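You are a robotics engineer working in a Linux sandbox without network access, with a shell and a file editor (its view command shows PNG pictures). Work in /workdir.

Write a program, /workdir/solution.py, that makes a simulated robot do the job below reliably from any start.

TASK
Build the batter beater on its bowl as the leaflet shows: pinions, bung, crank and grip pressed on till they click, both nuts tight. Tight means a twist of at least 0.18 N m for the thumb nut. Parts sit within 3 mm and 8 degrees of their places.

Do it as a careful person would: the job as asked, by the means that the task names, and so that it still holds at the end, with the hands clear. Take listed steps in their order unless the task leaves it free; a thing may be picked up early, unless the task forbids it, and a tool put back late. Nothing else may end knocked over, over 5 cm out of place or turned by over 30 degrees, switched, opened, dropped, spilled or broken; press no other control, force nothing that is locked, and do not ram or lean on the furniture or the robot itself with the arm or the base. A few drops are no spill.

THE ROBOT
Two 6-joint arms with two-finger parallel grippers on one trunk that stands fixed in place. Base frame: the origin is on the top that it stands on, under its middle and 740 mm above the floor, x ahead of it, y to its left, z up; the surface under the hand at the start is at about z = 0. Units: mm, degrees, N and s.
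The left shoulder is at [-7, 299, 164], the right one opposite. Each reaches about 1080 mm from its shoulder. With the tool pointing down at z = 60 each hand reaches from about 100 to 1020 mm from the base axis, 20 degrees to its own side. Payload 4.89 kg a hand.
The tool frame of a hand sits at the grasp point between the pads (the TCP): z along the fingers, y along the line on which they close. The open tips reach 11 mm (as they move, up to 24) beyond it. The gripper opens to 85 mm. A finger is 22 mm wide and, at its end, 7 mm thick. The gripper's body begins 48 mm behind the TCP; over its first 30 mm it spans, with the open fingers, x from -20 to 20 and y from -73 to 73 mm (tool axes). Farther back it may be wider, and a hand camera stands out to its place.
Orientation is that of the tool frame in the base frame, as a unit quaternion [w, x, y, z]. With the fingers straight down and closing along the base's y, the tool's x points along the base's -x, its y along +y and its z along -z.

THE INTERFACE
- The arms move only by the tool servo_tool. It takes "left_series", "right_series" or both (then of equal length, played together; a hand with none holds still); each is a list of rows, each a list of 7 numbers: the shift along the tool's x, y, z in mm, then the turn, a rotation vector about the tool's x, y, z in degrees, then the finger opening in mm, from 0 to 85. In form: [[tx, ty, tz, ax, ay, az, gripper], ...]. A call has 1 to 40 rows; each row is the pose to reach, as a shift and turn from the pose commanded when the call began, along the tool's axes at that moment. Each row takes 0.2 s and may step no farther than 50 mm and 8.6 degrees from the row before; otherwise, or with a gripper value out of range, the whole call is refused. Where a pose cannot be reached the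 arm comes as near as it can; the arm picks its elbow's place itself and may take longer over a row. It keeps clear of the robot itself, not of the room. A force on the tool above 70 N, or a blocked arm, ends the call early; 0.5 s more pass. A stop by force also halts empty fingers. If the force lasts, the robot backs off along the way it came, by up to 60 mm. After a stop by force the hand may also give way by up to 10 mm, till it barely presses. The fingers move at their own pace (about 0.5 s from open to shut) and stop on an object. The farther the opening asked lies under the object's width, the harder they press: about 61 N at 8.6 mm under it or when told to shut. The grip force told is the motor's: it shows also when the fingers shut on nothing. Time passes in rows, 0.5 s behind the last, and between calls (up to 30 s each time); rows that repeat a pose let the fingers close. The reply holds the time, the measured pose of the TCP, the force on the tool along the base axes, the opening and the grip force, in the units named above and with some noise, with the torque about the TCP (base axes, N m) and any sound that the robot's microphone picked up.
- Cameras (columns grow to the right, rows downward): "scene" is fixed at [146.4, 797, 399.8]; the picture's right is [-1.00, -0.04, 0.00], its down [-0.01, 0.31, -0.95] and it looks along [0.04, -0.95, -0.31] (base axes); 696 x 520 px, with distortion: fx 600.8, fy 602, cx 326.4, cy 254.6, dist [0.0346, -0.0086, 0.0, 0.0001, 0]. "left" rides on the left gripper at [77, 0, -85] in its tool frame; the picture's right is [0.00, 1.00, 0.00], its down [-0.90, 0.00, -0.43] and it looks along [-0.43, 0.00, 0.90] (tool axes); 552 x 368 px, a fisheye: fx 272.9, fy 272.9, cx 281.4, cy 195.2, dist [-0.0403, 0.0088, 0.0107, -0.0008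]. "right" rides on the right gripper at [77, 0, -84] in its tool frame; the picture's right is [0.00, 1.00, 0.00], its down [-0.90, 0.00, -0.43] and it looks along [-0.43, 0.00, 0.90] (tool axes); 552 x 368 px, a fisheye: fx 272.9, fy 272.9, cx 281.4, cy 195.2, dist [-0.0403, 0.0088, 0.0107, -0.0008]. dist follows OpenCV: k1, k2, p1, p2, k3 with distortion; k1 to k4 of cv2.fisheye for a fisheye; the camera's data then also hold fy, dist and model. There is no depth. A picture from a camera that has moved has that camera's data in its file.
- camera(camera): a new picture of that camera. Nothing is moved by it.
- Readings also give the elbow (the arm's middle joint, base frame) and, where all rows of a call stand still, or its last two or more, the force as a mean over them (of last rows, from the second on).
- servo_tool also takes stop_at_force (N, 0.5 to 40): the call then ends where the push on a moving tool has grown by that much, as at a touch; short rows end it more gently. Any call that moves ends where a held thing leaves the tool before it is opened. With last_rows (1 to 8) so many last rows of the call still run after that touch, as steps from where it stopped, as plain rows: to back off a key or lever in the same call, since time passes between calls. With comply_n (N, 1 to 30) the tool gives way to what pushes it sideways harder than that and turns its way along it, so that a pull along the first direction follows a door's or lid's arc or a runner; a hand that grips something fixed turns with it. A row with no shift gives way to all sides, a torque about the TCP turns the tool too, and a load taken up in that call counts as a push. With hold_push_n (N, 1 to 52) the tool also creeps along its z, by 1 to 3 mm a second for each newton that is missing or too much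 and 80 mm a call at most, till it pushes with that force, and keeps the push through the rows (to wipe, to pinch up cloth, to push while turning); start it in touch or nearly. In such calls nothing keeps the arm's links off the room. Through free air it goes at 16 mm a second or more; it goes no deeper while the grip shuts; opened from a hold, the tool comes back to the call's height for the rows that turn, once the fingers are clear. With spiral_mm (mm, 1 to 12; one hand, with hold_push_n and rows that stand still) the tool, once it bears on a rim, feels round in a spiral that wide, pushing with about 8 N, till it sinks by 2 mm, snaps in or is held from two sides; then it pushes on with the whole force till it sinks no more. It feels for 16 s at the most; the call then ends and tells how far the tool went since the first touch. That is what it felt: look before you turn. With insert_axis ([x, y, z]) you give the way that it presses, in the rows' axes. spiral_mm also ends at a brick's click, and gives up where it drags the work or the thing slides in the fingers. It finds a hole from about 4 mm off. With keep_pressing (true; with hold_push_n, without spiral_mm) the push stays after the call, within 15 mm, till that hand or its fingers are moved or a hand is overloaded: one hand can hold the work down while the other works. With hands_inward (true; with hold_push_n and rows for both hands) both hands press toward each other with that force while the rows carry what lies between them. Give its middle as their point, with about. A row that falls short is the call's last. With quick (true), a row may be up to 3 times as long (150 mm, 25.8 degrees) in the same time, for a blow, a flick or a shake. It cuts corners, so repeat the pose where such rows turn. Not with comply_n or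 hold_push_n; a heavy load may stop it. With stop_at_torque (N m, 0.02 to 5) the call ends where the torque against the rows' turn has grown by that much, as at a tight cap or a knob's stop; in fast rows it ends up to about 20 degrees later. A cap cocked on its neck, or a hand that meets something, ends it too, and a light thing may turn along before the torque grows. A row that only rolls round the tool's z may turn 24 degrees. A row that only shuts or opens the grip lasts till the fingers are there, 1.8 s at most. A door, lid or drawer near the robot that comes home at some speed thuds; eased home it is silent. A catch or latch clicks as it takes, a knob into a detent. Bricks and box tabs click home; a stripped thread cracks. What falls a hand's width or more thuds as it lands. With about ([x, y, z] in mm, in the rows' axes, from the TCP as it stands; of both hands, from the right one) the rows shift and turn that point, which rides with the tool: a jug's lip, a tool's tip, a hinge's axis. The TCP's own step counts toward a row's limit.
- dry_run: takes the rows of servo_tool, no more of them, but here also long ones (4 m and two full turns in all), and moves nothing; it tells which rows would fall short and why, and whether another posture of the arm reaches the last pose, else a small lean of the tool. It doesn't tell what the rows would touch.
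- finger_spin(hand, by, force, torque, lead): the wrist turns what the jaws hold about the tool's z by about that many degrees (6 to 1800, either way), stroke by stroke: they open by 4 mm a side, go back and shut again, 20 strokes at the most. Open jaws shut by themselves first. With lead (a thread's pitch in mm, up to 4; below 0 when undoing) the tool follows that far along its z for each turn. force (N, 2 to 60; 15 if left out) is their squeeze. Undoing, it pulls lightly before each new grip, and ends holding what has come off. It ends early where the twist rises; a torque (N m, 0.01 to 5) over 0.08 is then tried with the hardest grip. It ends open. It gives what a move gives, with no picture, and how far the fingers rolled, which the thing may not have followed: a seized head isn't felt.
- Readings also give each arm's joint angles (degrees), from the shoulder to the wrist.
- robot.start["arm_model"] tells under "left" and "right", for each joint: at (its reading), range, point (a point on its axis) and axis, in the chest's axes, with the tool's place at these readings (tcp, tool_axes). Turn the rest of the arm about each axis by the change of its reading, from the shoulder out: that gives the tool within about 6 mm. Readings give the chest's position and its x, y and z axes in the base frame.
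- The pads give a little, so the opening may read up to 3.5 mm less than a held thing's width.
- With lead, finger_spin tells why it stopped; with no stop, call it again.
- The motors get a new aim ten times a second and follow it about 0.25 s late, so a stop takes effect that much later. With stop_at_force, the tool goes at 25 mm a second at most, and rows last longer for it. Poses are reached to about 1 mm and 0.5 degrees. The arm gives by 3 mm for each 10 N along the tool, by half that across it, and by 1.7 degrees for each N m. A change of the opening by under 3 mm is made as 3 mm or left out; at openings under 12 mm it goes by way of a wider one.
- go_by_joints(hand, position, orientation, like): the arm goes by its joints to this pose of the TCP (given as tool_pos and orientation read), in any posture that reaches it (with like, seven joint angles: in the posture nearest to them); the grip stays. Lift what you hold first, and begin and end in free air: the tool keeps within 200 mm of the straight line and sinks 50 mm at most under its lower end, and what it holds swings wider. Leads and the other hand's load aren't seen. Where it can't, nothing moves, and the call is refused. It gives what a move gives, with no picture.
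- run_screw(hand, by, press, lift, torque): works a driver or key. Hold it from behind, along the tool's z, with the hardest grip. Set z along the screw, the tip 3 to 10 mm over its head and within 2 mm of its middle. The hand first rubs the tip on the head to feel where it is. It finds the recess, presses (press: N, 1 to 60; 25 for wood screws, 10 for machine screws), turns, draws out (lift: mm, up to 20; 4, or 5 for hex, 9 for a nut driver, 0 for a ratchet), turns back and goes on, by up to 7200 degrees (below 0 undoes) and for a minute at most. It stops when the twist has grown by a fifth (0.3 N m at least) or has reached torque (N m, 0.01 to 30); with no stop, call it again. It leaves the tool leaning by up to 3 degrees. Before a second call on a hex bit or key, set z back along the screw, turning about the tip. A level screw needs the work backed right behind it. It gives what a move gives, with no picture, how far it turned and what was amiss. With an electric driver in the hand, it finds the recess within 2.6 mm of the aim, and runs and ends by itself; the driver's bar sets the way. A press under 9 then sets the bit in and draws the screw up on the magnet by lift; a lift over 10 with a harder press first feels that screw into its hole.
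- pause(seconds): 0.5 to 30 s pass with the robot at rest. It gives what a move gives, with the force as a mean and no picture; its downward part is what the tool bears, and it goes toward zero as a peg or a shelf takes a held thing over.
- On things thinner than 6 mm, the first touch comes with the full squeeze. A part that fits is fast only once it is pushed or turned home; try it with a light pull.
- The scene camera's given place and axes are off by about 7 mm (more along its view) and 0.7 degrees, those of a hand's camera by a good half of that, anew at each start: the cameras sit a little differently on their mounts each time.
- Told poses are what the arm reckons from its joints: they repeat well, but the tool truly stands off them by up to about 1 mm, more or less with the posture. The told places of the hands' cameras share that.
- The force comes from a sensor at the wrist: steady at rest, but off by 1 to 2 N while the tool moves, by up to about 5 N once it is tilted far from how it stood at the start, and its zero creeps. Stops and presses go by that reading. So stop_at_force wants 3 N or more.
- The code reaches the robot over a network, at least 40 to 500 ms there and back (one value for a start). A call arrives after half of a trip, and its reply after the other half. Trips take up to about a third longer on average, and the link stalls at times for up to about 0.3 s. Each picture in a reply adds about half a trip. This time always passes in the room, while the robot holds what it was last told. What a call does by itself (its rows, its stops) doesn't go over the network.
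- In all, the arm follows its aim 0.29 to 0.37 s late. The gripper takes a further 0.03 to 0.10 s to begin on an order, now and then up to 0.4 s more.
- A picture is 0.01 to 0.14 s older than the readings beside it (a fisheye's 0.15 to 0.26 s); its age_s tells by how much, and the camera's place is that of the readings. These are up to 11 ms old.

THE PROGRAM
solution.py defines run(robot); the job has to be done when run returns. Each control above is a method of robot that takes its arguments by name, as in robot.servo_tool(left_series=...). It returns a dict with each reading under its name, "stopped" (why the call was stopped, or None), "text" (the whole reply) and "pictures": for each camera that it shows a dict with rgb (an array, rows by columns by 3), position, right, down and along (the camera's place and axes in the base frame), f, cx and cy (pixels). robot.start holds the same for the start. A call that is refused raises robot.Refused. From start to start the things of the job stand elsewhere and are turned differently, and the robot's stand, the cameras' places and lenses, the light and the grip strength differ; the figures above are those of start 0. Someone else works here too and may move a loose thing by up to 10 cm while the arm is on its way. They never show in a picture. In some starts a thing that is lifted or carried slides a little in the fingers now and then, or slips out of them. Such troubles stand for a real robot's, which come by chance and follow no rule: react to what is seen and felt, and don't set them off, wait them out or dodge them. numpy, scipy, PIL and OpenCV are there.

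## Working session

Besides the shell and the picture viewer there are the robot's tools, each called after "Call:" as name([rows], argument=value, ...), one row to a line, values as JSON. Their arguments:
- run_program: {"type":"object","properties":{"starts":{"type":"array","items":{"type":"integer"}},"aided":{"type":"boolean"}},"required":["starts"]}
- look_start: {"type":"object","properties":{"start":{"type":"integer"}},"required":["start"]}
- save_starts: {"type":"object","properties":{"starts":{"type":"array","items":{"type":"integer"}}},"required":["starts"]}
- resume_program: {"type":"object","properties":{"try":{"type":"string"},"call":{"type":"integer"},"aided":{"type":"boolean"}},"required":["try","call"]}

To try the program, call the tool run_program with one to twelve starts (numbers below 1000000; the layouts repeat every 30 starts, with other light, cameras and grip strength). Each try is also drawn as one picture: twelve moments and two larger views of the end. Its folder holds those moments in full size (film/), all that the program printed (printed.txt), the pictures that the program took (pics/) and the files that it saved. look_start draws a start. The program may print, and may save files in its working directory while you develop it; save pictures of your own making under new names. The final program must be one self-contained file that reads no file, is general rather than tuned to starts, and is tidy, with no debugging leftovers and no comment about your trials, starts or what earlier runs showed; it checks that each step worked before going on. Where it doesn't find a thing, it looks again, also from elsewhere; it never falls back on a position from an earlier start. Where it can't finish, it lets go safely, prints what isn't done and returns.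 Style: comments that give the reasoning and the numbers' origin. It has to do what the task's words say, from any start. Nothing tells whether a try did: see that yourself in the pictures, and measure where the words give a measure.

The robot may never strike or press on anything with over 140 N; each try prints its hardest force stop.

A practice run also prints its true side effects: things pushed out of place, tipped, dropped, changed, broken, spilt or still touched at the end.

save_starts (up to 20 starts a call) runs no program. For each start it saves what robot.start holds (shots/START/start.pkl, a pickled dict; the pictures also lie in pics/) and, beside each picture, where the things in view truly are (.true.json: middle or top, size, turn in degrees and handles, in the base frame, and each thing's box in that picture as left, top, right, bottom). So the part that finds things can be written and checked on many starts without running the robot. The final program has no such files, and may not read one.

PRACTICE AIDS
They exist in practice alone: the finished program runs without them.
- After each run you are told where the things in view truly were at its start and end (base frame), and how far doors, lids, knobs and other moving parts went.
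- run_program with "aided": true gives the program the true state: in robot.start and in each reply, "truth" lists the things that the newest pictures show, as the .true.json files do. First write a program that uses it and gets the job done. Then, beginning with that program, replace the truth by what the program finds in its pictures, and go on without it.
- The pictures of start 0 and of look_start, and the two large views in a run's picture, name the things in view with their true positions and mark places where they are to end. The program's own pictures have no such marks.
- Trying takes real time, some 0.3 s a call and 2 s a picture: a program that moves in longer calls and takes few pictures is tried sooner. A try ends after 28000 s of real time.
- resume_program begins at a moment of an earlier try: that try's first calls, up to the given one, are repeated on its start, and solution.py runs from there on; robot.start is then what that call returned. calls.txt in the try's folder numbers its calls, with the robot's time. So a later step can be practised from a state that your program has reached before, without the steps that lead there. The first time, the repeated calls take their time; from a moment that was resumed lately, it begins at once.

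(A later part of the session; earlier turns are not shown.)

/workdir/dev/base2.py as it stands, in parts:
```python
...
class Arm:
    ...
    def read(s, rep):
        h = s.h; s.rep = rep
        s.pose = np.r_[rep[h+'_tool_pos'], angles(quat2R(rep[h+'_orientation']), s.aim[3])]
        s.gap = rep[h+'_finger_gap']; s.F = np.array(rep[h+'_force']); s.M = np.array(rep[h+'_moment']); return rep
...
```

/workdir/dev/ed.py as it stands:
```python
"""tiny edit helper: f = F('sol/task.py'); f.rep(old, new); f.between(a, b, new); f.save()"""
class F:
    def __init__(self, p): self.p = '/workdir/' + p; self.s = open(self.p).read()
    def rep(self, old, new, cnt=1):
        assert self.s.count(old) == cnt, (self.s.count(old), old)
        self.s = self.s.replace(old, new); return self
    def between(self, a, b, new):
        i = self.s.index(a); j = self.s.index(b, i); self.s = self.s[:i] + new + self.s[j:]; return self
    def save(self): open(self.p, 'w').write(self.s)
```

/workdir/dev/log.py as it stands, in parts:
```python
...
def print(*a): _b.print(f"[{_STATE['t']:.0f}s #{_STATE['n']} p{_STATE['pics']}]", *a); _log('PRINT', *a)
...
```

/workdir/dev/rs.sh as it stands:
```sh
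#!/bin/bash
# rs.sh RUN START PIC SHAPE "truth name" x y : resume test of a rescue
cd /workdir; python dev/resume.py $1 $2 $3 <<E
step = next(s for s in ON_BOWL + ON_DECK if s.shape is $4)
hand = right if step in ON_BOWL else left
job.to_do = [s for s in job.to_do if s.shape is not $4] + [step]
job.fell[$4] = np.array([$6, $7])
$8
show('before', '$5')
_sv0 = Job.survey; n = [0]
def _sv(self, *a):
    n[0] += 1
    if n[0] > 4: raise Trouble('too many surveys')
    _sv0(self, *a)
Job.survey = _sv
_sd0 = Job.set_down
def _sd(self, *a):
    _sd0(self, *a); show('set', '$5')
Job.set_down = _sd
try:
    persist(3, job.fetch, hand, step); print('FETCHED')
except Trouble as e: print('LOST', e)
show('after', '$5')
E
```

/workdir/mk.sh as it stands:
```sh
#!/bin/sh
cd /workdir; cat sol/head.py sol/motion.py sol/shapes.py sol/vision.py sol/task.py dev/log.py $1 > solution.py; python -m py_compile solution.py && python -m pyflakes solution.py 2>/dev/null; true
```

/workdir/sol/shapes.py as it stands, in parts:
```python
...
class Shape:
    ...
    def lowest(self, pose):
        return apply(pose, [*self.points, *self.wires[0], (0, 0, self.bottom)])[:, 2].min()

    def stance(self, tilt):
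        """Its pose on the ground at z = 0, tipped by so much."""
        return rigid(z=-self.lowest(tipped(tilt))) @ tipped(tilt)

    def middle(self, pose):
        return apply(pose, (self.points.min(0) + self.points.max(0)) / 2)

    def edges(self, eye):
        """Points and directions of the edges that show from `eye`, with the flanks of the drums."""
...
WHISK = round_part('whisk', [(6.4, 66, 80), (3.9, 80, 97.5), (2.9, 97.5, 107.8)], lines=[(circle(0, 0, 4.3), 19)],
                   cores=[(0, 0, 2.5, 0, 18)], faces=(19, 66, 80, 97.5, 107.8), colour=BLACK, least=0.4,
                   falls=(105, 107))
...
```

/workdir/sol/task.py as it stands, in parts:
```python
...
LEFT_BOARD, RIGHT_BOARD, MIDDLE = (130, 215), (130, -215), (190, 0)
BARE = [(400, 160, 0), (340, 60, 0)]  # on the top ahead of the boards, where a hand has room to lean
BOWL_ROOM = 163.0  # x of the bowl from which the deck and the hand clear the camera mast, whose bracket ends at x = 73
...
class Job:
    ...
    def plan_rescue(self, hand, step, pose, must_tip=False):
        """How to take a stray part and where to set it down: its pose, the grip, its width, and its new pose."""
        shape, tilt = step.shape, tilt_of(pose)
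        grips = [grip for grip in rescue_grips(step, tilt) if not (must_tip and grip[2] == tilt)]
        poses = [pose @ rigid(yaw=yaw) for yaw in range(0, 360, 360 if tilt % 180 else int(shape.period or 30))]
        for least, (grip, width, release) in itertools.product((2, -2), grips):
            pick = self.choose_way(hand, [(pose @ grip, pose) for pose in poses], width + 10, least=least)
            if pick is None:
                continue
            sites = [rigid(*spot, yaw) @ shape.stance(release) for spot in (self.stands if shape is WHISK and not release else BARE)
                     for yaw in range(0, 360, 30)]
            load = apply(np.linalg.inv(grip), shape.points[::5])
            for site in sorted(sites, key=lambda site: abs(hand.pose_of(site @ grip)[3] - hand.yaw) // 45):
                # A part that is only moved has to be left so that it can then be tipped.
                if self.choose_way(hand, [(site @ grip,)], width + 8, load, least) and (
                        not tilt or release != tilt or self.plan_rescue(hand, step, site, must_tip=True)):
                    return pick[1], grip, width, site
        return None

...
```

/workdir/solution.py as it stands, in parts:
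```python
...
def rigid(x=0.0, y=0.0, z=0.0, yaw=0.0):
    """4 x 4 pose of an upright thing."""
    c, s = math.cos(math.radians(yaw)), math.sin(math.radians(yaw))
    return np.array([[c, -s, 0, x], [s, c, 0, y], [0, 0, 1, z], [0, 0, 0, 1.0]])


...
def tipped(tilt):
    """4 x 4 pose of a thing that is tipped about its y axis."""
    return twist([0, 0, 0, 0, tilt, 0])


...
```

```bash
cd /workdir; grep -v "  dry\|no way\|  pic" runs/055_start61/log.txt | cut -c1-190 | head -70
```

```text
SHOW before [('drive gear', [150.0, -268.0, 25.0], -101.0, 113)]
  l 964s #2 [224.1, -235.0, 215.7, -89.9, 0.4, -0.1] err [-0.9, 0.0, 0.7, 0.1, 0.4, -0.1] F [0.6, 0.2, 0.4] Mz 0.0 gap 60.3 0.1 {'opening': 60}  
  l 966s #4 [124.7, -234.5, 215.2, -89.9, 0.4, -0.1] err [-0.3, 0.5, 0.2, 0.1, 0.4, -0.1] F [1.4, -0.3, 1.1] Mz 0.01 gap 60.3 0.1 {'opening': 60}  
  l 968s #6 [170.0, -289.8, 215.5, -90.4, 0.1, -0.2] err [0.0, 0.2, 0.5, -0.4, 0.1, -0.2] F [0.2, -0.1, 0.3] Mz 0.03 gap 60.3 0.2 {'opening': 60}  
* survey post [120.5, -162.8, 10.0] 0 t0 | thumb nut [63.0, -295.2, 10.0] 0 t0 | thumb nut [5.0, -295.4, 10.0] 0 t0 | post [120.8, -229.1, 10.0] 0 t0 | crank [258.4, -177.7, 10.0] 2 t0 | bun
-- inspect drive gear p3 [155.0, -269.0, 23.0] t113
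* grasp [-58.5  -0. ] at [ 155. -269.  108.]
  l 1000s #9 [155.1, -269.4, 108.4, -58.7, 0.1, -0.2] err [-0.2, -0.5, 0.0, -0.2, 0.1, -0.2] F [0.5, -0.5, 1.1] Mz 0.0 gap 85.1 0.0 {'opening': 85}  
* grasp [-135.   -0.] at [ 155. -269.  108.]
  l 1005s #12 [155.2, -269.5, 108.8, -134.9, 0.0, 0.1] err [-0.1, -0.6, 0.4, 0.1, 0.0, 0.1] F [0.4, -0.6, 1.3] Mz 0.02 gap 85.1 0.0 {'opening': 85}  
* grasp [-211.5   -0. ] at [ 155. -269.  108.]
  l 1009s #15 [155.1, -269.5, 108.4, -211.4, 0.1, -0.2] err [-0.2, -0.6, 0.0, 0.1, 0.1, -0.2] F [0.5, 0.3, 1.3] Mz 0.02 gap 85.1 0.1 {'opening': 85}  
* inspected p6 [154.0, -269.0, 23.0] t113 [([150.0, -268.0, 25.0], -101.0, 113)]
-- rescue
* grasp [-198.2   38. ] at [ 164. -272.   37.]
* grasp [-180.  -60.] at [393. 160.  40.]
  l 1015s #19 [163.5, -271.7, 107.3, -198.2, 37.8, -0.1] err [-0.0, 0.2, 0.1, -0.0, -0.2, -0.1] F [2.2, -1.9, 1.3] Mz -0.06 gap 22.6 0.0 {'opening': np.float64(22.0)}  
  l 1020s #21 [164.3, -271.9, 37.4, -196.2, 37.9, -0.1] err [-0.0, -0.1, 0.2, 0.2, -0.1, -0.1] F [2.2, -1.5, 1.2] Mz -0.03 gap 22.6 0.1 {'stop_at_force': 5}  
  l 1022s #23 [164.3, -271.9, 37.6, -196.2, 37.9, -0.1] err [] F [2.3, -1.7, 1.0] Mz -0.05 gap 11.5 48.2   
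  l 1024s #24 [164.1, -271.8, 189.0, -196.2, 37.9, -0.1] err [-0.2, 0.0, -0.1] F [2.3, -1.8, -0.2] Mz -0.07 gap 11.5 48.0   
-- set_down
  l 1028s #25 [393.1, 160.3, 65.1, -180.0, -60.1, 0.0] err [0.1, 0.4, 0.0, -0.2, 0.0, -0.1] F [0.0, 0.7, 0.1] Mz -0.08 gap 11.5 47.5   
  l 1029s #26 [393.2, 160.2, 62.8, -179.9, -60.0, -0.1] err [0.2, 0.3, 0.7, -0.1, 0.1, -0.2] F [-0.3, 0.1, 0.1] Mz 0.01 gap 11.5 48.1 {'stop_at_force': 5}  
  l 1030s #27 [393.2, 160.1, 62.4, -178.6, -59.9, 1.4] err [0.2, 0.2, 0.3, 0.2, 0.1, 0.2] F [-0.5, 0.3, 0.1] Mz -0.03 gap 11.5 48.1   
  lined [230.81 180.64] miss [ 0.04 -0.24] z -71.7
  l 1033s #28 [393.8, 159.5, 45.7, -178.6, -60.0, 1.5] err [0.8, -0.4, 8.9] F [0.0, 0.2, 2.0] Mz -0.02 gap 11.5 47.7 {'stop_at_force': 4} {'stopped in row 1': 'force'} STOP
  l 1034s #29 [393.6, 159.6, 60.6, -178.6, -60.0, 1.5] err [0.6, -0.3, -0.1] F [-0.6, 0.3, -0.1] Mz -0.06 gap 19.6 0.2   
  l 1036s #30 [393.2, 160.1, 105.9, -178.8, -60.0, 1.3] err [0.2, 0.2, 0.2] F [-0.7, 0.5, 0.0] Mz -0.1 gap 19.6 0.1   
SHOW set [('drive gear', [406.0, 160.0, 28.0], -100.0, 0)]
-- inspect drive gear p8 [409.0, 160.0, 32.0] t15
* grasp [-58.5  -0. ] at [409. 160. 117.]
  l 1042s #33 [408.3, 159.5, 117.2, -58.4, -0.2, -0.1] err [-0.2, -0.5, 0.3, 0.1, -0.2, -0.1] F [1.2, -0.2, 1.5] Mz 0.01 gap 85.1 0.0 {'opening': 85}  
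* grasp [-135.   -0.] at [409. 160. 117.]
  l 1046s #36 [408.7, 160.2, 117.1, -135.0, 0.2, 0.2] err [0.2, 0.2, 0.2, 0.0, 0.2, 0.2] F [0.8, -0.5, 1.0] Mz 0.0 gap 85.1 0.0 {'opening': 85}  
* inspected p10 [406.0, 160.0, 33.0] t0 [([406.0, 160.0, 28.0], -100.0, 0)]
-- take
* grasp [-99.8  -0. ] at [406. 160.  44.]
  l 1051s #42 [406.3, 160.2, 113.9, -99.8, -0.1, -0.1] err [0.0, -0.2, -0.1, -0.0, -0.1, -0.1] F [0.7, -0.5, 1.2] Mz 0.02 gap 28.5 0.1 {'opening': 28.1}  
  l 1056s #44 [407.0, 159.7, 44.5, -99.8, -0.1, -0.1] err [0.6, -0.5, 0.5, 0.0, -0.1, -0.1] F [0.8, -0.7, 1.3] Mz 0.01 gap 28.5 0.0 {'stop_at_force': 5}  
  l 1058s #46 [406.3, 160.5, 44.4, -99.8, -0.1, -0.1] err [-0.1, 0.1, 0.1, 0.0, -0.1, -0.1] F [0.9, -1.3, 1.1] Mz 0.02 gap 11.8 48.0   
  l 1059s #47 [406.8, 160.0, 69.4, -99.8, -0.1, -0.1] err [0.4, -0.4, 0.1] F [0.9, -0.3, -0.7] Mz 0.0 gap 11.8 48.0   
PRINT FETCHED
SHOW after [('drive gear', [407.0, 160.0, 53.0], -100.0, 0)]
```

```bash
cd /workdir && dev/rs.sh 45 60 68 BUNG "bung" 185 -250 ""
```

```text
picture was call 233
```

Call:
resume_program(try="045_start60", call=233, aided=true)

```text
start 60: the program ran to its end; ended at 573 s after 24 calls; force stops 0; side effects: bw bung is still touched; picture: runs/056_start60/film.png
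truly, at the start (base frame, mm): whisking bowl middle [153.0, -13.0, 44.0], turned -88.0 degrees; wire whisk head middle [192.0, 245.0, 64.0], turned -90.0 degrees; wire whisk head middle [192.0, 155.0, 64.0], turned -90.0 degrees; gear deck middle [52.0, 200.0, 39.0], turned -90.0 degrees; beater bush middle [5.0, -164.0, 17.0], turned -90.0 degrees; bridge post middle [121.0, -164.0, 24.0], turned -90.0 degrees; beater bush middle [5.0, -230.0, 17.0], turned -90.0 degrees; bridge post middle [121.0, -230.0, 24.0], turned -90.0 degrees; gear washer middle [121.0, -296.0, 15.0], turned -90.0 degrees; drive gear middle [188.0, -168.0, 38.0], turned -90.0 degrees; gear bridge middle [262.0, 200.0, 15.0], turned 0.0 degrees; small pinion middle [63.0, -164.0, 15.0], turned -90.0 degrees; thumb nut middle [5.0, -296.0, 17.0], turned -90.0 degrees; small pinion middle [63.0, -230.0, 15.0], turned -90.0 degrees; thumb nut middle [63.0, -296.0, 17.0], turned -90.0 degrees; beater crank middle [258.0, -204.0, 22.0], turned -90.0 degrees
truly, at the end (base frame, mm): whisking bowl middle [167.0, -12.0, 44.0], turned -87.0 degrees; wire whisk head middle [169.0, -46.0, 59.0], turned -87.0 degrees; gear deck middle [168.0, -12.0, 109.0], turned -87.0 degrees; beater bush middle [169.0, -47.0, 95.0], turned -26.0 degrees; bridge post middle [121.0, -164.0, 24.0], turned -90.0 degrees; beater bush middle [166.0, 21.0, 95.0], turned -87.0 degrees; bridge post middle [121.0, -230.0, 24.0], turned -90.0 degrees; gear washer middle [121.0, -296.0, 15.0], turned -90.0 degrees; drive gear middle [188.0, -168.0, 38.0], turned -90.0 degrees; gear bridge middle [262.0, 200.0, 15.0], turned 0.0 degrees; small pinion middle [63.0, -164.0, 15.0], turned -90.0 degrees; thumb nut middle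 [5.0, -296.0, 17.0], turned -90.0 degrees; small pinion middle [63.0, -230.0, 15.0], turned -90.0 degrees; thumb nut middle [63.0, -296.0, 17.0], turned -90.0 degrees; beater crank middle [258.0, -204.0, 22.0], turned -90.0 degrees; crank grip middle [185.0, -238.0, 27.0], turned -90.0 degrees
[572s #23 p8] FETCHED
```

```bash
cd /workdir; grep -v "  dry\|no way\|  pic\|grasp" runs/056_start60/log.txt | cut -c1-170 | head -70
```

```text
SHOW before []
  l 515s #2 [240.2, -284.7, 215.0, -89.8, -0.2, -0.1] err [0.2, 0.3, 0.0, 0.2, -0.2, -0.1] F [-0.5, -0.2, 0.1] Mz 0.0 gap 60.0 0.0 {'opening': 60}  
  l 517s #4 [140.0, -284.5, 215.1, -90.3, 0.1, -0.1] err [0.0, 0.5, 0.1, -0.3, 0.1, -0.1] F [-0.4, -0.5, 0.2] Mz 0.01 gap 60.0 0.1 {'opening': 60}  
  l 520s #6 [184.7, -340.2, 215.5, -90.2, 0.0, -0.2] err [-0.3, -0.2, 0.5, -0.2, 0.0, -0.2] F [0.0, -0.1, 0.2] Mz 0.01 gap 60.0 0.0 {'opening': 60}  
* survey post [121.2, -230.1, 10.0] 0 t0 | thumb nut [5.4, -296.6, 10.0] 0 t0 | washer [121.5, -296.0, 10.0] 0 t0 | thumb nut [63.3, -296.3, 10.0] 0 t0 | post [121.0, -16
-- inspect bung p3 [170.0, -195.0, 19.0] t0
  l 545s #9 [170.3, -195.0, 104.1, -58.6, -0.0, -0.2] err [-0.0, -0.0, -0.1, -0.1, -0.0, -0.2] F [-0.3, -0.6, 0.1] Mz 0.02 gap 84.8 0.1 {'opening': 85}  
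  l 550s #12 [169.8, -195.0, 104.3, -135.0, -0.0, -0.1] err [-0.5, -0.0, 0.1, 0.0, -0.0, -0.1] F [-0.3, -0.7, 0.4] Mz 0.01 gap 84.8 0.0 {'opening': 85}  
  l 555s #15 [170.4, -195.5, 104.1, -211.5, 0.1, 0.1] err [0.1, -0.5, -0.1, 0.0, 0.1, 0.1] F [-0.3, -0.1, 0.1] Mz 0.02 gap 84.8 0.1 {'opening': 85}  
* inspected p6 [171.0, -195.0, 19.0] t0 []
-- take
  l 564s #18 [170.8, -199.4, 112.6, -90.2, -10.1, 0.1] err [0.3, -0.1, -0.0, -0.2, -0.1, 0.1] F [0.1, -0.6, 0.2] Mz 0.0 gap 39.6 0.1 {'opening': 39.5}  
  l 568s #20 [170.7, -199.5, 42.9, -90.2, -10.0, 0.1] err [0.2, -0.1, 0.3, -0.2, 0.0, 0.1] F [0.2, -0.7, 0.2] Mz 0.03 gap 39.6 0.2 {'stop_at_force': 5}  
  l 571s #22 [170.6, -198.5, 45.9, -89.7, -10.0, 0.1] err [-0.3, -0.4, 0.4, 0.3, 0.0, 0.1] F [0.2, -0.9, -0.3] Mz 0.02 gap 22.4 52.3   
  l 572s #23 [170.6, -198.1, 70.7, -89.7, -10.0, 0.1] err [-0.3, 0.0, 0.2] F [-0.1, -0.6, -0.7] Mz 0.01 gap 22.4 52.9   
PRINT FETCHED
SHOW after []
```

```bash
cd /workdir && dev/rs.sh 45 61 67 BUNG "bung" 185 -250 ""
```

```text
picture was call 260
```

Call:
resume_program(try="045_start61", call=260, aided=true)

```text
start 61: the program ran to its end; ended at 696 s after 156 calls; force stops 0; side effects: bw bung is still touched; picture: runs/057_start61/film.png
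truly, at the start (base frame, mm): whisking bowl middle [174.0, -27.0, 44.0], turned -88.0 degrees; wire whisk head middle [190.0, 265.0, 64.0], turned -88.0 degrees; wire whisk head middle [193.0, 175.0, 64.0], turned -88.0 degrees; gear deck middle [52.0, 216.0, 39.0], turned -88.0 degrees; beater bush middle [5.0, -164.0, 17.0], turned -90.0 degrees; bridge post middle [121.0, -164.0, 24.0], turned -90.0 degrees; beater bush middle [5.0, -230.0, 17.0], turned -90.0 degrees; bridge post middle [121.0, -230.0, 24.0], turned -90.0 degrees; gear washer middle [121.0, -296.0, 15.0], turned -90.0 degrees; drive gear middle [188.0, -168.0, 38.0], turned -90.0 degrees; gear bridge middle [262.0, 222.0, 15.0], turned 2.0 degrees; small pinion middle [63.0, -164.0, 15.0], turned -90.0 degrees; thumb nut middle [5.0, -296.0, 17.0], turned -90.0 degrees; small pinion middle [63.0, -230.0, 15.0], turned -90.0 degrees; thumb nut middle [63.0, -296.0, 17.0], turned -90.0 degrees; beater crank middle [258.0, -204.0, 22.0], turned -90.0 degrees
truly, at the end (base frame, mm): whisking bowl middle [174.0, -27.0, 44.0], turned -88.0 degrees; wire whisk head middle [173.0, 6.0, 59.0], turned -86.0 degrees; wire whisk head middle [175.0, -62.0, 59.0], turned -86.0 degrees; gear deck middle [174.0, -27.0, 109.0], turned -88.0 degrees; beater bush middle [175.0, -61.0, 95.0], turned 153.0 degrees; bridge post middle [121.0, -164.0, 24.0], turned -90.0 degrees; beater bush middle [173.0, 6.0, 95.0], turned -89.0 degrees; gear washer middle [121.0, -296.0, 15.0], turned -90.0 degrees; drive gear middle [189.0, -168.0, 38.0], turned -75.0 degrees; gear bridge middle [262.0, 222.0, 15.0], turned 2.0 degrees; small pinion middle [63.0, -164.0, 15.0], turned -90.0 degrees; thumb nut middle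 [5.0, -296.0, 17.0], turned -90.0 degrees; small pinion middle [63.0, -230.0, 15.0], turned -90.0 degrees; thumb nut middle [63.0, -296.0, 17.0], turned -90.0 degrees; beater crank middle [259.0, -203.0, 22.0], turned -88.0 degrees; crank grip middle [185.0, -238.0, 27.0], turned -90.0 degrees
[696s #155 p27] FETCHED
```

```bash
cd /workdir; grep -v "  dry\|no way\|  pic\|grasp" runs/057_start61/log.txt | cut -c1-170 | head -70
```

```text
SHOW before []
  l 474s #2 [239.9, -285.1, 215.4, -90.2, 0.3, -0.3] err [-0.1, -0.1, 0.4, -0.2, 0.3, -0.3] F [0.7, -0.4, 0.8] Mz -0.02 gap 60.7 0.1 {'opening': 60}  
  l 476s #4 [140.1, -284.8, 215.3, -90.2, 0.2, -0.3] err [0.1, 0.2, 0.3, -0.2, 0.2, -0.3] F [0.6, -0.1, 0.9] Mz -0.01 gap 60.7 0.1 {'opening': 60}  
  l 478s #6 [184.8, -339.7, 215.3, -90.2, -0.1, 0.1] err [-0.2, 0.3, 0.3, -0.2, -0.1, 0.1] F [0.6, -0.1, 0.5] Mz 0.02 gap 60.7 0.2 {'opening': 60}  
* survey post [121.0, -229.5, 10.0] 0 t0 | thumb nut [5.1, -295.8, 10.0] 0 t0 | washer [121.2, -295.5, 10.0] 0 t0 | post [120.9, -163.4, 10.0] 0 t0 | thumb nut [63.1, -29
-- inspect bung p3 [185.0, -237.0, 19.0] t0
  l 497s #9 [185.4, -237.9, 104.2, -58.4, 0.2, -0.1] err [0.0, -0.6, 0.0, 0.1, 0.2, -0.1] F [0.3, -0.6, 1.1] Mz 0.02 gap 85.1 0.0 {'opening': 85}  
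  l 502s #12 [184.9, -237.4, 104.3, -134.8, -0.1, 0.0] err [-0.5, -0.1, 0.1, 0.2, -0.1, 0.0] F [0.5, -0.4, 1.1] Mz 0.0 gap 85.1 0.0 {'opening': 85}  
  l 507s #15 [185.1, -237.4, 104.3, -211.3, 0.0, -0.1] err [-0.3, -0.1, 0.1, 0.2, 0.0, -0.1] F [0.9, -0.7, 1.5] Mz 0.01 gap 85.1 0.1 {'opening': 85}  
* inspected p6 None []
  l 514s #17 [225.2, -249.5, 214.7, -90.0, 0.1, 0.1] err [0.2, 0.5, -0.3, -0.0, 0.1, 0.1] F [-0.1, 0.0, 0.8] Mz 0.02 gap 60.3 0.0 {'opening': 60}  
  l 516s #19 [124.9, -250.3, 215.3, -90.0, 0.1, 0.1] err [-0.1, -0.3, 0.3, -0.0, 0.1, 0.1] F [0.9, 0.0, 0.9] Mz 0.02 gap 60.3 0.0 {'opening': 60}  
  l 518s #21 [169.4, -305.3, 215.0, -90.0, -0.1, -0.1] err [-0.6, -0.3, 0.0, -0.0, -0.1, -0.1] F [0.7, 0.0, 1.0] Mz 0.0 gap 60.3 0.0 {'opening': 60}  
* survey post [121.1, -163.4, 10.0] 0 t0 | thumb nut [63.3, -295.6, 10.0] 0 t0 | thumb nut [5.4, -295.6, 10.0] 0 t0 | post [121.2, -229.7, 10.0] 0 t0 | washer [121.4, -29
-- inspect bung p9 [220.0, -186.0, 22.0] t90
  l 551s #24 [219.5, -185.3, 107.1, -58.6, -0.3, -0.2] err [-0.3, 0.3, 0.1, -0.1, -0.3, -0.2] F [0.5, 0.1, 1.0] Mz 0.02 gap 85.1 0.0 {'opening': 85}  
  l 555s #27 [219.5, -185.6, 107.1, -134.8, 0.1, -0.0] err [-0.3, -0.0, 0.1, 0.2, 0.1, -0.0] F [1.0, -0.2, 1.1] Mz 0.01 gap 85.1 0.0 {'opening': 85}  
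  l 560s #30 [218.8, -185.1, 106.9, -211.2, -0.1, -0.1] err [-1.0, 0.5, -0.1, 0.3, -0.1, -0.1] F [0.7, -0.8, 1.2] Mz 0.01 gap 85.1 0.0 {'opening': 85}  
* inspected p12 [219.0, -187.0, 22.0] t90 []
-- rescue
  l 575s #75 [222.0, -190.4, 108.5, -60.8, -30.2, 0.3] err [0.4, 0.1, 0.5, 0.3, -0.2, 0.3] F [1.3, -0.3, 0.7] Mz 0.1 gap 28.9 0.0 {'opening': np.float64(28.3)}  
  l 579s #77 [221.7, -190.7, 38.4, -61.3, -30.2, 0.3] err [0.4, -0.1, 0.4, 0.3, -0.2, 0.3] F [1.1, -0.4, 0.9] Mz 0.08 gap 28.9 0.1 {'stop_at_force': 5}  
  l 581s #79 [221.7, -190.7, 38.6, -61.3, -30.2, 0.3] err [] F [1.1, -0.1, 1.3] Mz 0.11 gap 15.9 48.1   
  l 583s #80 [221.5, -190.2, 190.0, -61.3, -30.2, 0.3] err [0.0, 0.4, -0.1] F [1.4, -0.5, -0.1] Mz 0.09 gap 15.9 47.4   
-- set_down
  l 588s #81 [335.6, 50.5, 53.2, -179.3, -30.2, 0.7] err [-0.0, -0.0, -0.4, 0.4, 0.1, 0.4] F [-0.3, 0.6, 0.6] Mz -0.02 gap 15.9 47.9   
  l 589s #82 [335.7, 50.5, 50.4, -179.3, -30.2, 0.7] err [0.1, -0.0, -0.2, 0.4, 0.1, 0.4] F [-0.1, 0.1, 0.7] Mz 0.01 gap 15.9 47.8 {'stop_at_force': 5}  
  lined [168.15  82.3 ] miss [-0.   -0.11] z -59.5
  l 592s #83 [335.3, 50.6, 28.5, -179.3, -30.2, 0.7] err [-0.3, 0.1, 2.6] F [0.0, -0.1, 2.0] Mz -0.01 gap 15.9 48.2 {'stop_at_force': 4} {'stopped in row 1': 'force'} STO
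  l 594s #84 [334.9, 50.7, 43.3, -179.3, -30.2, 0.7] err [-0.7, 0.2, -0.2] F [-0.4, 0.3, 0.2] Mz -0.05 gap 24.1 0.1   
  l 595s #85 [335.2, 50.8, 89.0, -179.3, -30.2, 0.7] err [-0.4, 0.3, 0.5] F [-0.3, 0.6, 0.0] Mz -0.06 gap 24.1 0.0   
SHOW set []
-- inspect bung p14 [340.0, 51.0, 12.0] t90
  l 601s #88 [339.7, 50.5, 96.7, -58.7, -0.2, 0.0] err [-0.3, -0.4, -0.3, -0.2, -0.2, 0.0] F [0.7, -0.1, 1.2] Mz 0.0 gap 84.7 0.1 {'opening': 85}  
  l 606s #91 [339.6, 50.4, 141.8, -135.0, 0.0, 0.1] err [-0.4, -0.5, -0.2, 0.0, 0.0, 0.1] F [0.7, -0.8, 1.4] Mz 0.01 gap 84.7 0.1 {'opening': 85}  
  l 610s #94 [339.8, 50.4, 142.2, -211.6, 0.1, -0.2] err [-0.2, -0.5, 0.2, -0.1, 0.1, -0.2] F [0.5, -0.5, 1.7] Mz 0.03 gap 84.7 0.0 {'opening': 85}  
* inspected p17 [340.0, 51.0, 12.0] t90 []
-- rescue
  l 618s #102 [339.9, 47.8, 95.6, -89.1, -0.3, 0.0] err [0.0, -0.5, 0.1, 0.1, -0.3, 0.0] F [0.6, -0.5, 1.2] Mz 0.01 gap 34.0 0.1 {'opening': np.float64(34.0)}  
  l 623s #104 [339.6, 48.0, 25.5, -89.1, 0.0, 0.2] err [-0.2, -0.1, 0.0, -0.0, 0.0, 0.2] F [0.4, -0.2, 1.8] Mz 0.02 gap 34.0 0.1 {'stop_at_force': 5}  
  l 624s #106 [339.6, 48.0, 25.6, -89.1, 0.0, 0.2] err [] F [0.4, -0.1, 1.5] Mz 0.01 gap 22.6 47.7   
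  l 627s #107 [339.7, 48.0, 187.6, -89.1, 0.0, 0.2] err [-0.0, -0.1, 0.5] F [0.6, -0.6, -0.2] Mz -0.01 gap 22.6 47.7   
-- set_down
  l 629s #108 [394.1, 150.4, 51.1, -121.0, -0.0, 0.2] err [0.1, 0.4, 0.5, -0.1, -0.0, -0.0] F [0.2, -0.4, 1.1] Mz 0.01 gap 22.6 47.8   
  l 630s #109 [394.0, 150.6, 47.8, -121.0, -0.0, 0.2] err [-0.0, 0.6, 0.2, -0.1, -0.0, -0.0] F [0.4, -0.5, 1.1] Mz 0.03 gap 22.6 47.8 {'stop_at_force': 5}  
  l 631s #110 [394.6, 150.0, 47.7, -121.0, 1.1, 0.8] err [0.6, -0.0, 0.1, -0.1, 0.1, 0.0] F [0.4, -0.4, 0.9] Mz 0.01 gap 22.6 47.5   
  lined [230.82 180.65] miss [ 0.58 -0.35] z -59.7
  l 634s #111 [394.5, 150.0, 25.6, -121.0, 1.0, 0.9] err [0.5, -0.0, 2.9] F [0.7, -0.6, 2.0] Mz 0.01 gap 22.6 47.7 {'stop_at_force': 4} {'stopped in row 1': 'force'} STOP
  l 636s #112 [394.2, 150.1, 41.0, -121.0, 1.0, 0.9] err [0.2, 0.1, 0.4] F [0.7, -0.1, 0.3] Mz -0.01 gap 30.7 0.0   
  l 638s #113 [394.0, 150.1, 86.1, -121.0, 1.0, 0.9] err [-0.0, 0.1, 0.5] F [0.5, -0.8, 0.0] Mz -0.01 gap 30.7 0.0   
SHOW set []
-- inspect bung p19 [395.0, 152.0, 12.0] t90
  l 642s #116 [395.5, 152.0, 97.1, -58.6, -0.1, 0.1] err [0.1, -0.1, 0.1, -0.1, -0.1, 0.1] F [0.7, 0.0, 1.1] Mz 0.01 gap 85.1 0.1 {'opening': 85}  
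  l 647s #119 [395.5, 151.9, 96.7, -134.8, -0.1, -0.2] err [0.1, -0.2, -0.3, 0.2, -0.1, -0.2] F [0.3, -0.4, 1.1] Mz 0.02 gap 85.1 0.1 {'opening': 85}  
* inspected p21 [396.0, 152.0, 12.0] t90 []
-- rescue
  l 653s #127 [387.6, 138.5, 97.0, -120.6, -40.0, -0.0] err [0.2, 0.2, 0.0, -0.2, -0.0, -0.0] F [-0.3, 0.8, 0.7] Mz -0.03 gap 34.4 0.1 {'opening': np.float64(34.0)}  
  l 658s #129 [386.8, 138.4, 26.6, -120.6, -40.0, -0.0] err [0.0, 0.2, -0.4, -0.1, -0.0, -0.0] F [0.2, 0.8, 0.8] Mz -0.01 gap 34.4 0.1 {'stop_at_force': 5}  
  l 659s #131 [386.8, 138.2, 26.8, -120.6, -40.0, -0.0] err [] F [-0.4, 0.5, 0.8] Mz -0.04 gap 22.6 47.5   
  l 662s #132 [387.1, 138.4, 188.3, -120.6, -40.0, -0.0] err [0.3, 0.1, -0.0] F [0.0, 0.8, -0.4] Mz -0.02 gap 22.6 47.4   
-- set_down
  l 665s #133 [403.4, 166.3, 55.7, -120.3, 35.1, 0.4] err [-0.3, -0.5, 0.3, -0.1, 0.2, 0.1] F [2.6, -2.0, 2.0] Mz -0.26 gap 22.6 48.1   
  l 666s #134 [403.6, 166.3, 52.7, -120.3, 35.1, 0.4] err [-0.1, -0.5, 0.3, -0.1, 0.2, 0.1] F [2.3, -2.2, 1.9] Mz -0.24 gap 22.6 47.7 {'stop_at_force': 5}  
  l 667s #135 [404.1, 166.5, 52.8, -119.9, 34.0, -0.2] err [0.4, -0.3, 0.4, 0.1, 0.1, -0.0] F [2.0, -2.7, 1.5] Mz -0.25 gap 22.6 47.9   
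  lined [230.81 180.64] miss [0.46 0.21] z -69.5
  l 670s #136 [404.2, 166.9, 30.1, -119.8, 34.0, -0.2] err [0.5, 0.1, 3.0] F [2.5, -2.3, 1.7] Mz -0.23 gap 22.6 48.0 {'stop_at_force': 4} {'stopped in row 1': 'force'} ST
  l 672s #137 [404.1, 166.6, 44.7, -119.8, 34.0, -0.2] err [0.4, -0.2, -0.4] F [2.1, -2.7, 0.6] Mz -0.24 gap 31.1 0.1   
  l 674s #138 [403.5, 166.7, 90.2, -119.9, 33.9, -0.2] err [-0.2, -0.1, 0.1] F [2.4, -2.3, 0.7] Mz -0.27 gap 31.1 0.0   
SHOW set []
-- inspect bung p23 [399.0, 158.0, 11.0] t15
```

```bash
cd /workdir && grep -n "DROPPED" runs/046_start47/log.txt | cut -c1-200; grep -n "stands\|fell" runs/049_start47/*.py 2>/dev/null | tail -3; ls runs/049_start47 | head -20; grep "dry" runs/049_start47/log.txt | sed 's/[0-9]\+/N/g' | sort | uniq -c | sort -rn | head; grep -n "grasp" runs/049_start47/log.txt | cut -c1-80 | head -40
```

```text
87:DROPPED whisk -1 [198. 159.] [([221, -13, 59], -81, 0), ([223, 71, 23], 144, 113)]
1308:        self.fell[shape], self.loose = self.work[:2, 3], []
1416:            self.fell[step.shape], self.loose = hand.pose[:2], []
1575:    job.stands=[(191.,248.,10.),(198.,159.,10.)]; job.fell[WHISK]=np.array([222,100.])
calls.txt
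film
film.png
log.txt
p000.pkl
p001.pkl
p002.pkl
pics
printed.txt
solution.py
    120   dry  N: joint N at its end (N is at the shoulder); short by N.N mm and N
     72   dry every row is in reach
     36   dry  N: the arm would meet the robot's body; short by N.N mm and N.N deg
     36   dry  N: joint N at its end (N is at the shoulder); short by N.N mm and N.
     24   dry  N: the arm would meet the robot's body; short by N.N mm and N.N degr
     24   dry  N: the arm would meet the other arm; short by N.N mm and N.N degree
     15   dry  N: joint N at its end (N is at the shoulder); short by N.N mm and N.N
     12   dry  N: the arm would meet the robot's body; short by N.N mm and N.N degre
     12   dry  N: the arm would meet the other arm; short by N.N mm and N.N degrees
4:* grasp [58.5 -0. ] at [223.  62. 104.]
8:* grasp [135.  -0.] at [223.  62. 149.]
12:* grasp [211.5  -0. ] at [223.  62. 149.]
23:* grasp [88.9  0.4] at [222.  49.  31.]
25:* grasp [60. -0.] at [364.  97.  26.]
35:* grasp [60. -0.] at [364. 237.  26.]
39:* grasp [60. 33.] at [357. 226.  28.]
80:* grasp [60. 33.] at [357. 226.  28.]
120:* grasp [120.  -0.] at [436. 237.  26.]
136:* grasp [150.  -0.] at [463. 264.  26.]
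152:* grasp [180.  -0.] at [472. 300.  26.]
164:* grasp [210.  -0.] at [463. 336.  26.]
202:* grasp [ 88.9 -14.6] at [222.  51.  33.]
204:* grasp [ 60. -15.] at [365.  99.  28.]
214:* grasp [ 60. -15.] at [365. 239.  28.]
218:* grasp [60. 33.] at [357. 226.  28.]
259:* grasp [60. 33.] at [357. 226.  28.]
298:* grasp [ 90. -15.] at [400. 230.  28.]
306:* grasp [120. -15.] at [435. 239.  28.]
322:* grasp [150. -15.] at [461. 265.  28.]
337:* grasp [180. -15.] at [470. 300.  28.]
349:* grasp [210. -15.] at [461. 335.  28.]
366:* grasp [210. -15.] at [401.  95.  28.]
393:* grasp [ 88.9 -29.6] at [223.  53.  34.]
398:* grasp [ 60. -30.] at [366. 241.  28.]
402:* grasp [60. 33.] at [357. 226.  28.]
443:* grasp [60. 33.] at [357. 226.  28.]
482:* grasp [ 90. -30.] at [400. 232.  28.]
490:* grasp [120. -30.] at [434. 241.  28.]
505:* grasp [150. -30.] at [459. 266.  28.]
519:* grasp [180. -30.] at [468. 300.  28.]
531:* grasp [210. -30.] at [459. 334.  28.]
548:* grasp [210. -30.] at [399.  94.  28.]
579:* grasp [88.9  0.4] at [222.  49.  31.]
581:* grasp [60. -0.] at [364.  97.  26.]
589:* grasp [90. -0.] at [400.  88.  26.]
598:* grasp [60. -0.] at [364. 237.  26.]
602:* grasp [60. 33.] at [357. 226.  28.]
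643:* grasp [60. 33.] at [357. 226.  28.]
683:* grasp [120.  -0.] at [436. 237.  26.]
```

```bash
cd /workdir && sed -n 1570,1590p runs/049_start47/solution.py; cd dev && python - <<'E'
from ed import F
f=F('sol/shapes.py')
f.rep('''        """Its pose on the ground at z = 0, tipped by so much."""
        return rigid(z=-self.lowest(tipped(tilt))) @ tipped(tilt)
''','''        """Its pose on the ground at z = 0, tipped by so much."""
        return rigid(z=-self.lowest(tipped(tilt))) @ tipped(tilt)

    def centred(self, pose):
        """The pose, shifted level till the shape's middle is on the z axis."""
        return rigid(*-self.middle(pose)[:2]) @ pose
''').save()
f=F('sol/task.py')
f.rep('''            sites = [rigid(*spot, yaw) @ shape.stance(release) for spot in (self.stands if shape is WHISK and not release else BARE)
                     for yaw in range(0, 360, 30)]
''','''            spots, stance = self.stands if shape is WHISK and not release else BARE, shape.centred(shape.stance(release))
            sites = [rigid(*spot, yaw) @ stance for spot in spots for yaw in range(0, 360, 30)]
''').rep("BARE = [(400, 160, 0), (340, 60, 0)]","BARE = [(400, 160, 0), (340, 60, 0), (400, 300, 0)]").save()
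E
cd .. && dev/rs.sh 46 47 25 WHISK "whisk head" 222 100 "job.stands=[(191.,248.,10.),(198.,159.,10.)]"
```

```text
    for h in (left, right):
        h.read(robot.start, h.yaw); h.aim = h.pose.copy(); h.opening = min(h.gap, 85)
    def show(tag, *names):
        t = robot.camera(camera='scene')['truth']; t = t['things'] if isinstance(t, dict) else t
        _log('SHOW', tag, [(x['name'], x['centre'], x['yaw'], x['tilt']) for x in t if any(n in x['name'] for n in names)])
    job.stands=[(191.,248.,10.),(198.,159.,10.)]; job.fell[WHISK]=np.array([222,100.])
    job.loose=[(WHISK, rigid(223,71,23,-91)@tipped(113)@rigid(z=-54)),(DECK,rigid(54,193,23.3))]
    def _no(*a): raise Trouble('survey')
    job.survey=_no
    try: job.do(right, ON_BOWL[1:2]); show('end','whisk')
    except Trouble: pass


def run(robot):
    try: _resumed(_Spy(robot))
    except Exception: _log(_tb.format_exc()); _b.print(_tb.format_exc()[-600:])
picture was call 76
```

Call:
resume_program(try="046_start47", call=76, aided=true)

```text
start 47: the program ran to its end; ended at 460 s after 185 calls; force stops 0; side effects: bw whisk1 is still touched; picture: runs/058_start47/film.png
truly, at the start (base frame, mm): whisking bowl middle [142.0, -22.0, 44.0], turned -84.0 degrees; wire whisk head middle [191.0, 248.0, 64.0], turned -86.0 degrees; wire whisk head middle [198.0, 158.0, 64.0], turned -86.0 degrees; gear deck middle [55.0, 193.0, 39.0], turned -86.0 degrees; beater bush middle [5.0, -164.0, 17.0], turned -90.0 degrees; bridge post middle [121.0, -164.0, 24.0], turned -90.0 degrees; beater bush middle [5.0, -230.0, 17.0], turned -90.0 degrees; bridge post middle [121.0, -230.0, 24.0], turned -90.0 degrees; gear washer middle [121.0, -296.0, 15.0], turned -90.0 degrees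; drive gear middle [188.0, -168.0, 38.0], turned -90.0 degrees; gear bridge middle [264.0, 208.0, 15.0], turned 4.0 degrees; small pinion middle [63.0, -164.0, 15.0], turned -90.0 degrees; thumb nut middle [5.0, -296.0, 17.0], turned -90.0 degrees; small pinion middle [63.0, -230.0, 15.0], turned -90.0 degrees; thumb nut middle [63.0, -296.0, 17.0], turned -90.0 degrees; beater crank middle [258.0, -204.0, 22.0], turned -90.0 degrees
truly, at the end (base frame, mm): whisking bowl middle [224.0, -47.0, 44.0], turned -85.0 degrees; wire whisk head middle [221.0, -13.0, 59.0], turned -81.0 degrees; wire whisk head middle [197.0, 158.0, 89.0], turned -121.0 degrees; gear deck middle [55.0, 193.0, 39.0], turned -86.0 degrees; beater bush middle [5.0, -164.0, 17.0], turned -90.0 degrees; bridge post middle [121.0, -164.0, 24.0], turned -90.0 degrees; beater bush middle [5.0, -230.0, 17.0], turned -90.0 degrees; bridge post middle [121.0, -230.0, 24.0], turned -90.0 degrees; gear washer middle [121.0, -296.0, 15.0], turned -90.0 degrees; drive gear middle [188.0, -168.0, 38.0], turned -90.0 degrees; gear bridge middle [264.0, 208.0, 15.0], turned 4.0 degrees; small pinion middle [63.0, -164.0, 15.0], turned -90.0 degrees; thumb nut middle [5.0, -296.0, 17.0], turned -90.0 degrees; small pinion middle [63.0, -230.0, 15.0], turned -90.0 degrees; thumb nut middle [63.0, -296.0, 17.0], turned -90.0 degrees; beater crank middle [258.0, -204.0, 22.0], turned -90.0 degrees
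[309s #88 p13] Trying again: the whisk slipped out.
[459s #184 p29] FETCHED
```

```bash
cd /workdir; grep -v "  dry\|no way\|  pic" runs/058_start47/log.txt | cut -c1-150 | head -70
```

```text
SHOW before [('wire whisk head', [221.0, -13.0, 59.0], -81.0, 0), ('wire whisk head', [223.0, 71.0, 23.0], 144.0, 113)]
  r 180s #2 [276.5, 166.0, 214.9, 90.2, -0.1, -0.2] err [-0.5, 1.0, -0.1, 0.2, -0.1, -0.2] F [0.6, -0.2, -0.4] Mz 0.02 gap 59.9 0.1 {'opening': 60}  
  r 182s #4 [176.2, 164.7, 214.9, 90.3, -0.1, -0.2] err [-0.8, -0.3, -0.1, 0.3, -0.1, -0.2] F [0.6, 1.4, 0.7] Mz 0.01 gap 59.9 0.1 {'opening': 60}  
  r 184s #6 [221.7, 109.7, 215.1, 90.3, 0.2, -0.1] err [-0.3, -0.3, 0.1, 0.3, 0.2, -0.1] F [0.2, 0.4, -0.4] Mz 0.0 gap 59.9 0.0 {'opening': 60}  
* survey deck [54.3, 193.3, 23.3] 4 t0 | whisk [223.6, 119.9, 46.0] 89 t113
-- inspect whisk p3 [222.0, 62.0, 21.0] t113
* grasp [58.5 -0. ] at [222.  62. 106.]
  r 217s #9 [221.8, 62.1, 105.1, 58.5, -0.0, 0.2] err [-0.5, 0.3, -0.6, 0.0, -0.0, 0.2] F [0.1, 0.0, 0.0] Mz 0.02 gap 85.1 0.1 {'opening': 85}  
* grasp [135.  -0.] at [222.  62. 151.]
  r 222s #12 [221.5, 62.1, 150.3, 135.0, 0.0, 0.3] err [-0.8, 0.3, -0.4, -0.0, 0.0, 0.3] F [0.1, -0.9, -0.1] Mz 0.02 gap 85.1 0.1 {'opening': 85}  
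* grasp [211.5  -0. ] at [222.  62. 151.]
  r 226s #15 [222.1, 61.8, 151.1, 211.4, -0.0, 0.0] err [-0.2, 0.0, 0.4, -0.1, 0.0, 0.0] F [0.1, -0.6, 1.2] Mz 0.03 gap 85.1 0.0 {'opening': 85}  
* inspected p6 [222.0, 62.0, 21.0] t111 [([224.0, -47.0, 44.0], -85.0, 0), ([221.0, -13.0, 59.0], -81.0, 0), ([223.0, 71.0, 23.0], 144.0, 113)]
-- rescue
* grasp [ 87.9 -14.8] at [222.  53.  30.]
* grasp [120. -15.] at [404. 152.  28.]
* grasp [ 60. -15.] at [336.  52.  28.]
* grasp [ 90. -15.] at [340.  51.  28.]
* grasp [120. -15.] at [344.  52.  28.]
* grasp [ 60. -15.] at [396. 292.  28.]
* grasp [ 90. -15.] at [400. 291.  28.]
* grasp [120. -15.] at [404. 292.  28.]
* grasp [150. -15.] at [408. 156.  28.]
* grasp [150. -15.] at [348.  56.  28.]
* grasp [150. -15.] at [408. 296.  28.]
* grasp [180. -15.] at [409. 160.  28.]
* grasp [210. -15.] at [408. 164.  28.]
* grasp [210.  36.] at [422. 173.  27.]
* grasp [150. -75.] at [183. 168.  94.]
  r 243s #45 [221.9, 52.6, 100.0, 87.9, -14.5, 0.1] err [-0.3, -0.3, 0.1, -0.1, 0.3, -0.0] F [-0.5, -0.1, -0.1] Mz 0.06 gap 22.9 0.1 {'opening': np.fl
  r 248s #47 [222.4, 53.0, 29.9, 87.4, -14.6, 0.1] err [0.4, -0.2, -0.0, 0.1, 0.2, -0.0] F [-0.8, -0.1, -0.1] Mz 0.06 gap 22.9 0.0 {'stop_at_force': 5
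  r 249s #49 [222.3, 53.0, 29.8, 87.4, -14.6, 0.1] err [] F [-0.5, -0.2, 0.2] Mz 0.06 gap 12.9 60.8   
  r 252s #50 [221.7, 53.2, 170.7, 87.4, -14.6, 0.1] err [-0.4, 0.0, 0.2] F [-1.3, -0.9, -0.8] Mz 0.07 gap 12.9 61.0   
-- set_down
  r 256s #51 [408.5, 165.1, 53.2, 210.2, -14.1, 0.2] err [0.3, -0.1, 0.1, 0.0, -0.2, 0.3] F [1.4, 0.7, 0.7] Mz 0.02 gap 12.9 60.3   
  r 258s #52 [408.4, 164.9, 49.9, 210.1, -14.0, 0.2] err [0.2, -0.3, -0.2, -0.0, -0.1, 0.2] F [0.6, 0.7, 0.4] Mz -0.01 gap 12.9 60.8 {'stop_at_force':
  lined [140.29 165.81] miss [ 0.06 -0.17] z 63.6
  r 261s #53 [408.3, 164.8, 29.5, 210.1, -14.0, 0.2] err [0.1, -0.4, 4.2] F [-0.1, 1.6, 0.2] Mz -0.03 gap 12.9 60.8 {'stop_at_force': 4} {'stopped in 
  r 263s #54 [408.4, 165.1, 44.9, 210.1, -14.0, 0.2] err [0.2, -0.1, 0.4] F [0.5, -0.1, 0.2] Mz -0.01 gap 21.1 0.1   
  r 264s #55 [408.3, 165.0, 89.8, 210.1, -14.0, 0.2] err [0.1, -0.2, 0.3] F [-0.1, 0.7, 0.7] Mz 0.0 gap 21.1 0.0   
SHOW set [('wire whisk head', [221.0, -13.0, 59.0], -81.0, 0), ('wire whisk head', [394.0, 144.0, 16.0], 170.0, 105)]
-- inspect whisk p8 [400.0, 160.0, 19.0] t111
* grasp [58.5 -0. ] at [400. 160. 104.]
  r 271s #58 [400.0, 160.3, 104.2, 58.7, -0.1, 0.1] err [0.0, 0.3, 0.6, 0.2, -0.1, 0.1] F [0.1, -0.6, 0.1] Mz 0.01 gap 85.1 0.1 {'opening': 85}  
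* grasp [135.  -0.] at [400. 160. 104.]
  r 275s #61 [400.1, 160.3, 104.3, 135.0, 0.1, 0.0] err [0.1, 0.3, 0.7, -0.0, 0.1, 0.0] F [0.2, 0.0, 0.7] Mz 0.02 gap 85.1 0.1 {'opening': 85}  
* grasp [211.5  -0. ] at [400. 160. 104.]
  r 280s #64 [399.5, 159.9, 104.1, 211.5, 0.1, -0.0] err [-0.5, -0.1, 0.5, -0.0, 0.1, -0.0] F [0.3, -0.2, -0.2] Mz 0.03 gap 85.1 0.1 {'opening': 85}  
* inspected p11 [399.0, 151.0, 14.0] t105 [([224.0, -47.0, 44.0], -85.0, 0), ([221.0, -13.0, 59.0], -81.0, 0), ([394.0, 144.0, 16.0], 170.0, 105)]
-- rescue
* grasp [ 57.3 -30. ] at [408. 166.  28.]
* grasp [ 60. -30.] at [409. 175.  28.]
* grasp [ 90. -30.] at [400. 177.  28.]
* grasp [120. -30.] at [391. 175.  28.]
* grasp [120. -55.] at [384. 187.  24.]
* grasp [60. 50.] at [182. 233. 101.]
  r 299s #82 [408.2, 165.7, 98.4, 57.4, -30.0, 0.0] err [0.1, -0.3, 0.3, 0.2, 0.0, 0.0] F [-1.3, -1.6, 0.3] Mz 0.06 gap 22.6 0.1 {'opening': np.float6
  r 304s #84 [408.4, 165.8, 28.6, 57.4, -30.0, 0.0] err [0.0, -0.2, 0.5, 0.3, 0.0, 0.0] F [-0.9, -2.1, -0.4] Mz 0.02 gap 22.6 0.0 {'stop_at_force': 5}
  r 306s #86 [408.5, 165.8, 28.5, 56.9, -29.9, 0.1] err [] F [-1.3, -1.6, 0.3] Mz 0.07 gap 12.9 60.9   
  r 307s #87 [408.5, 165.7, 131.1, 56.8, -29.8, -0.1] err [0.1, -0.2, -41.1] F [-1.4, -1.9, -0.5] Mz 0.02 gap 0.0 43.6  {'stopped in row 6': 'the held
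  r 309s #88 [408.3, 165.8, 176.2, 56.9, -29.9, -0.0] err [-0.1, -0.1, 0.1] F [-2.0, -1.4, -0.6] Mz 0.09 gap 0.0 43.7   
PRINT Trying again: the whisk slipped out.
  r 312s #89 [403.4, 194.8, 215.1, 90.0, 0.1, -0.1] err [-0.3, -0.6, 0.1, 0.0, 0.1, -0.1] F [0.5, -0.6, -0.2] Mz 0.01 gap 60.3 0.1 {'opening': 60}  
  r 314s #91 [303.7, 195.5, 214.5, 90.0, 0.1, -0.1] err [-0.0, 0.1, -0.5, 0.0, 0.1, -0.1] F [0.4, 1.1, 0.1] Mz 0.01 gap 60.3 0.0 {'opening': 60}  
  r 316s #93 [348.1, 140.7, 215.0, 90.0, 0.1, -0.1] err [-0.6, 0.3, 0.0, 0.0, 0.1, -0.1] F [-0.4, 0.4, 0.0] Mz 0.01 gap 60.3 0.2 {'opening': 60}  
* survey whisk [326.1, 285.5, 37.1] 143 t109
-- inspect whisk p16 [374.0, 250.0, 16.0] t109
* grasp [58.5 -0. ] at [374. 250. 101.]
  r 349s #96 [374.7, 249.8, 101.2, 58.3, -0.1, 0.1] err [0.6, 0.0, 0.0, -0.2, -0.1, 0.1] F [0.2, 0.0, 0.2] Mz 0.01 gap 85.1 0.1 {'opening': 85}  
* grasp [135.  -0.] at [374. 250. 101.]
```

```bash
cd /workdir && cat sol/{head,motion,shapes,vision,task}.py > /tmp/all.py && awk 'length>120' /tmp/all.py | wc -l; awk 'length>130' /tmp/all.py | wc -l; wc /tmp/all.py; python - <<'E'
import ast,re,collections
s=open('/tmp/all.py').read()
t=ast.parse(s)
names=collections.Counter(re.findall(r'[A-Za-z_]\w*',s))
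for n in ast.walk(t):
    if isinstance(n,(ast.FunctionDef,ast.ClassDef)) and names[n.name]<2: print('unused',n.name)
    if isinstance(n,ast.Attribute) and isinstance(n.ctx,ast.Store) and len(re.findall(r'\.'+n.attr+r'\b',s))<2: print('attr',n.attr)
for n in t.body:
    if isinstance(n,ast.Assign):
        for x in ast.walk(n.targets[0]):
            if isinstance(x,ast.Name) and names[x.id]<2: print('const',x.id)
for f in ast.walk(t):
    if isinstance(f,ast.FunctionDef):
        st={x.id for x in ast.walk(f) if isinstance(x,ast.Name) and isinstance(x.ctx,ast.Store)}|{a.arg for a in f.args.args}
        ld={x.id for x in ast.walk(f) if isinstance(x,ast.Name) and isinstance(x.ctx,ast.Load)}
        if st-ld-{'_','self'}: print(f.name,st-ld-{'_','self'})
E
which black ruff autopep8 yapf; python --version
```

```text
47
22
 1484 11097 82568 /tmp/all.py
unused __post_init__
attr squeeze
joined {'new'}
Python 3.13.15which: no black in (/usr/local/sbin:/usr/local/bin:/usr/sbin:/usr/bin:/sbin:/bin)
which: no ruff in (/usr/local/sbin:/usr/local/bin:/usr/sbin:/usr/bin:/sbin:/bin)
which: no autopep8 in (/usr/local/sbin:/usr/local/bin:/usr/sbin:/usr/bin:/sbin:/bin)
which: no yapf in (/usr/local/sbin:/usr/local/bin:/usr/sbin:/usr/bin:/sbin:/bin)
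```

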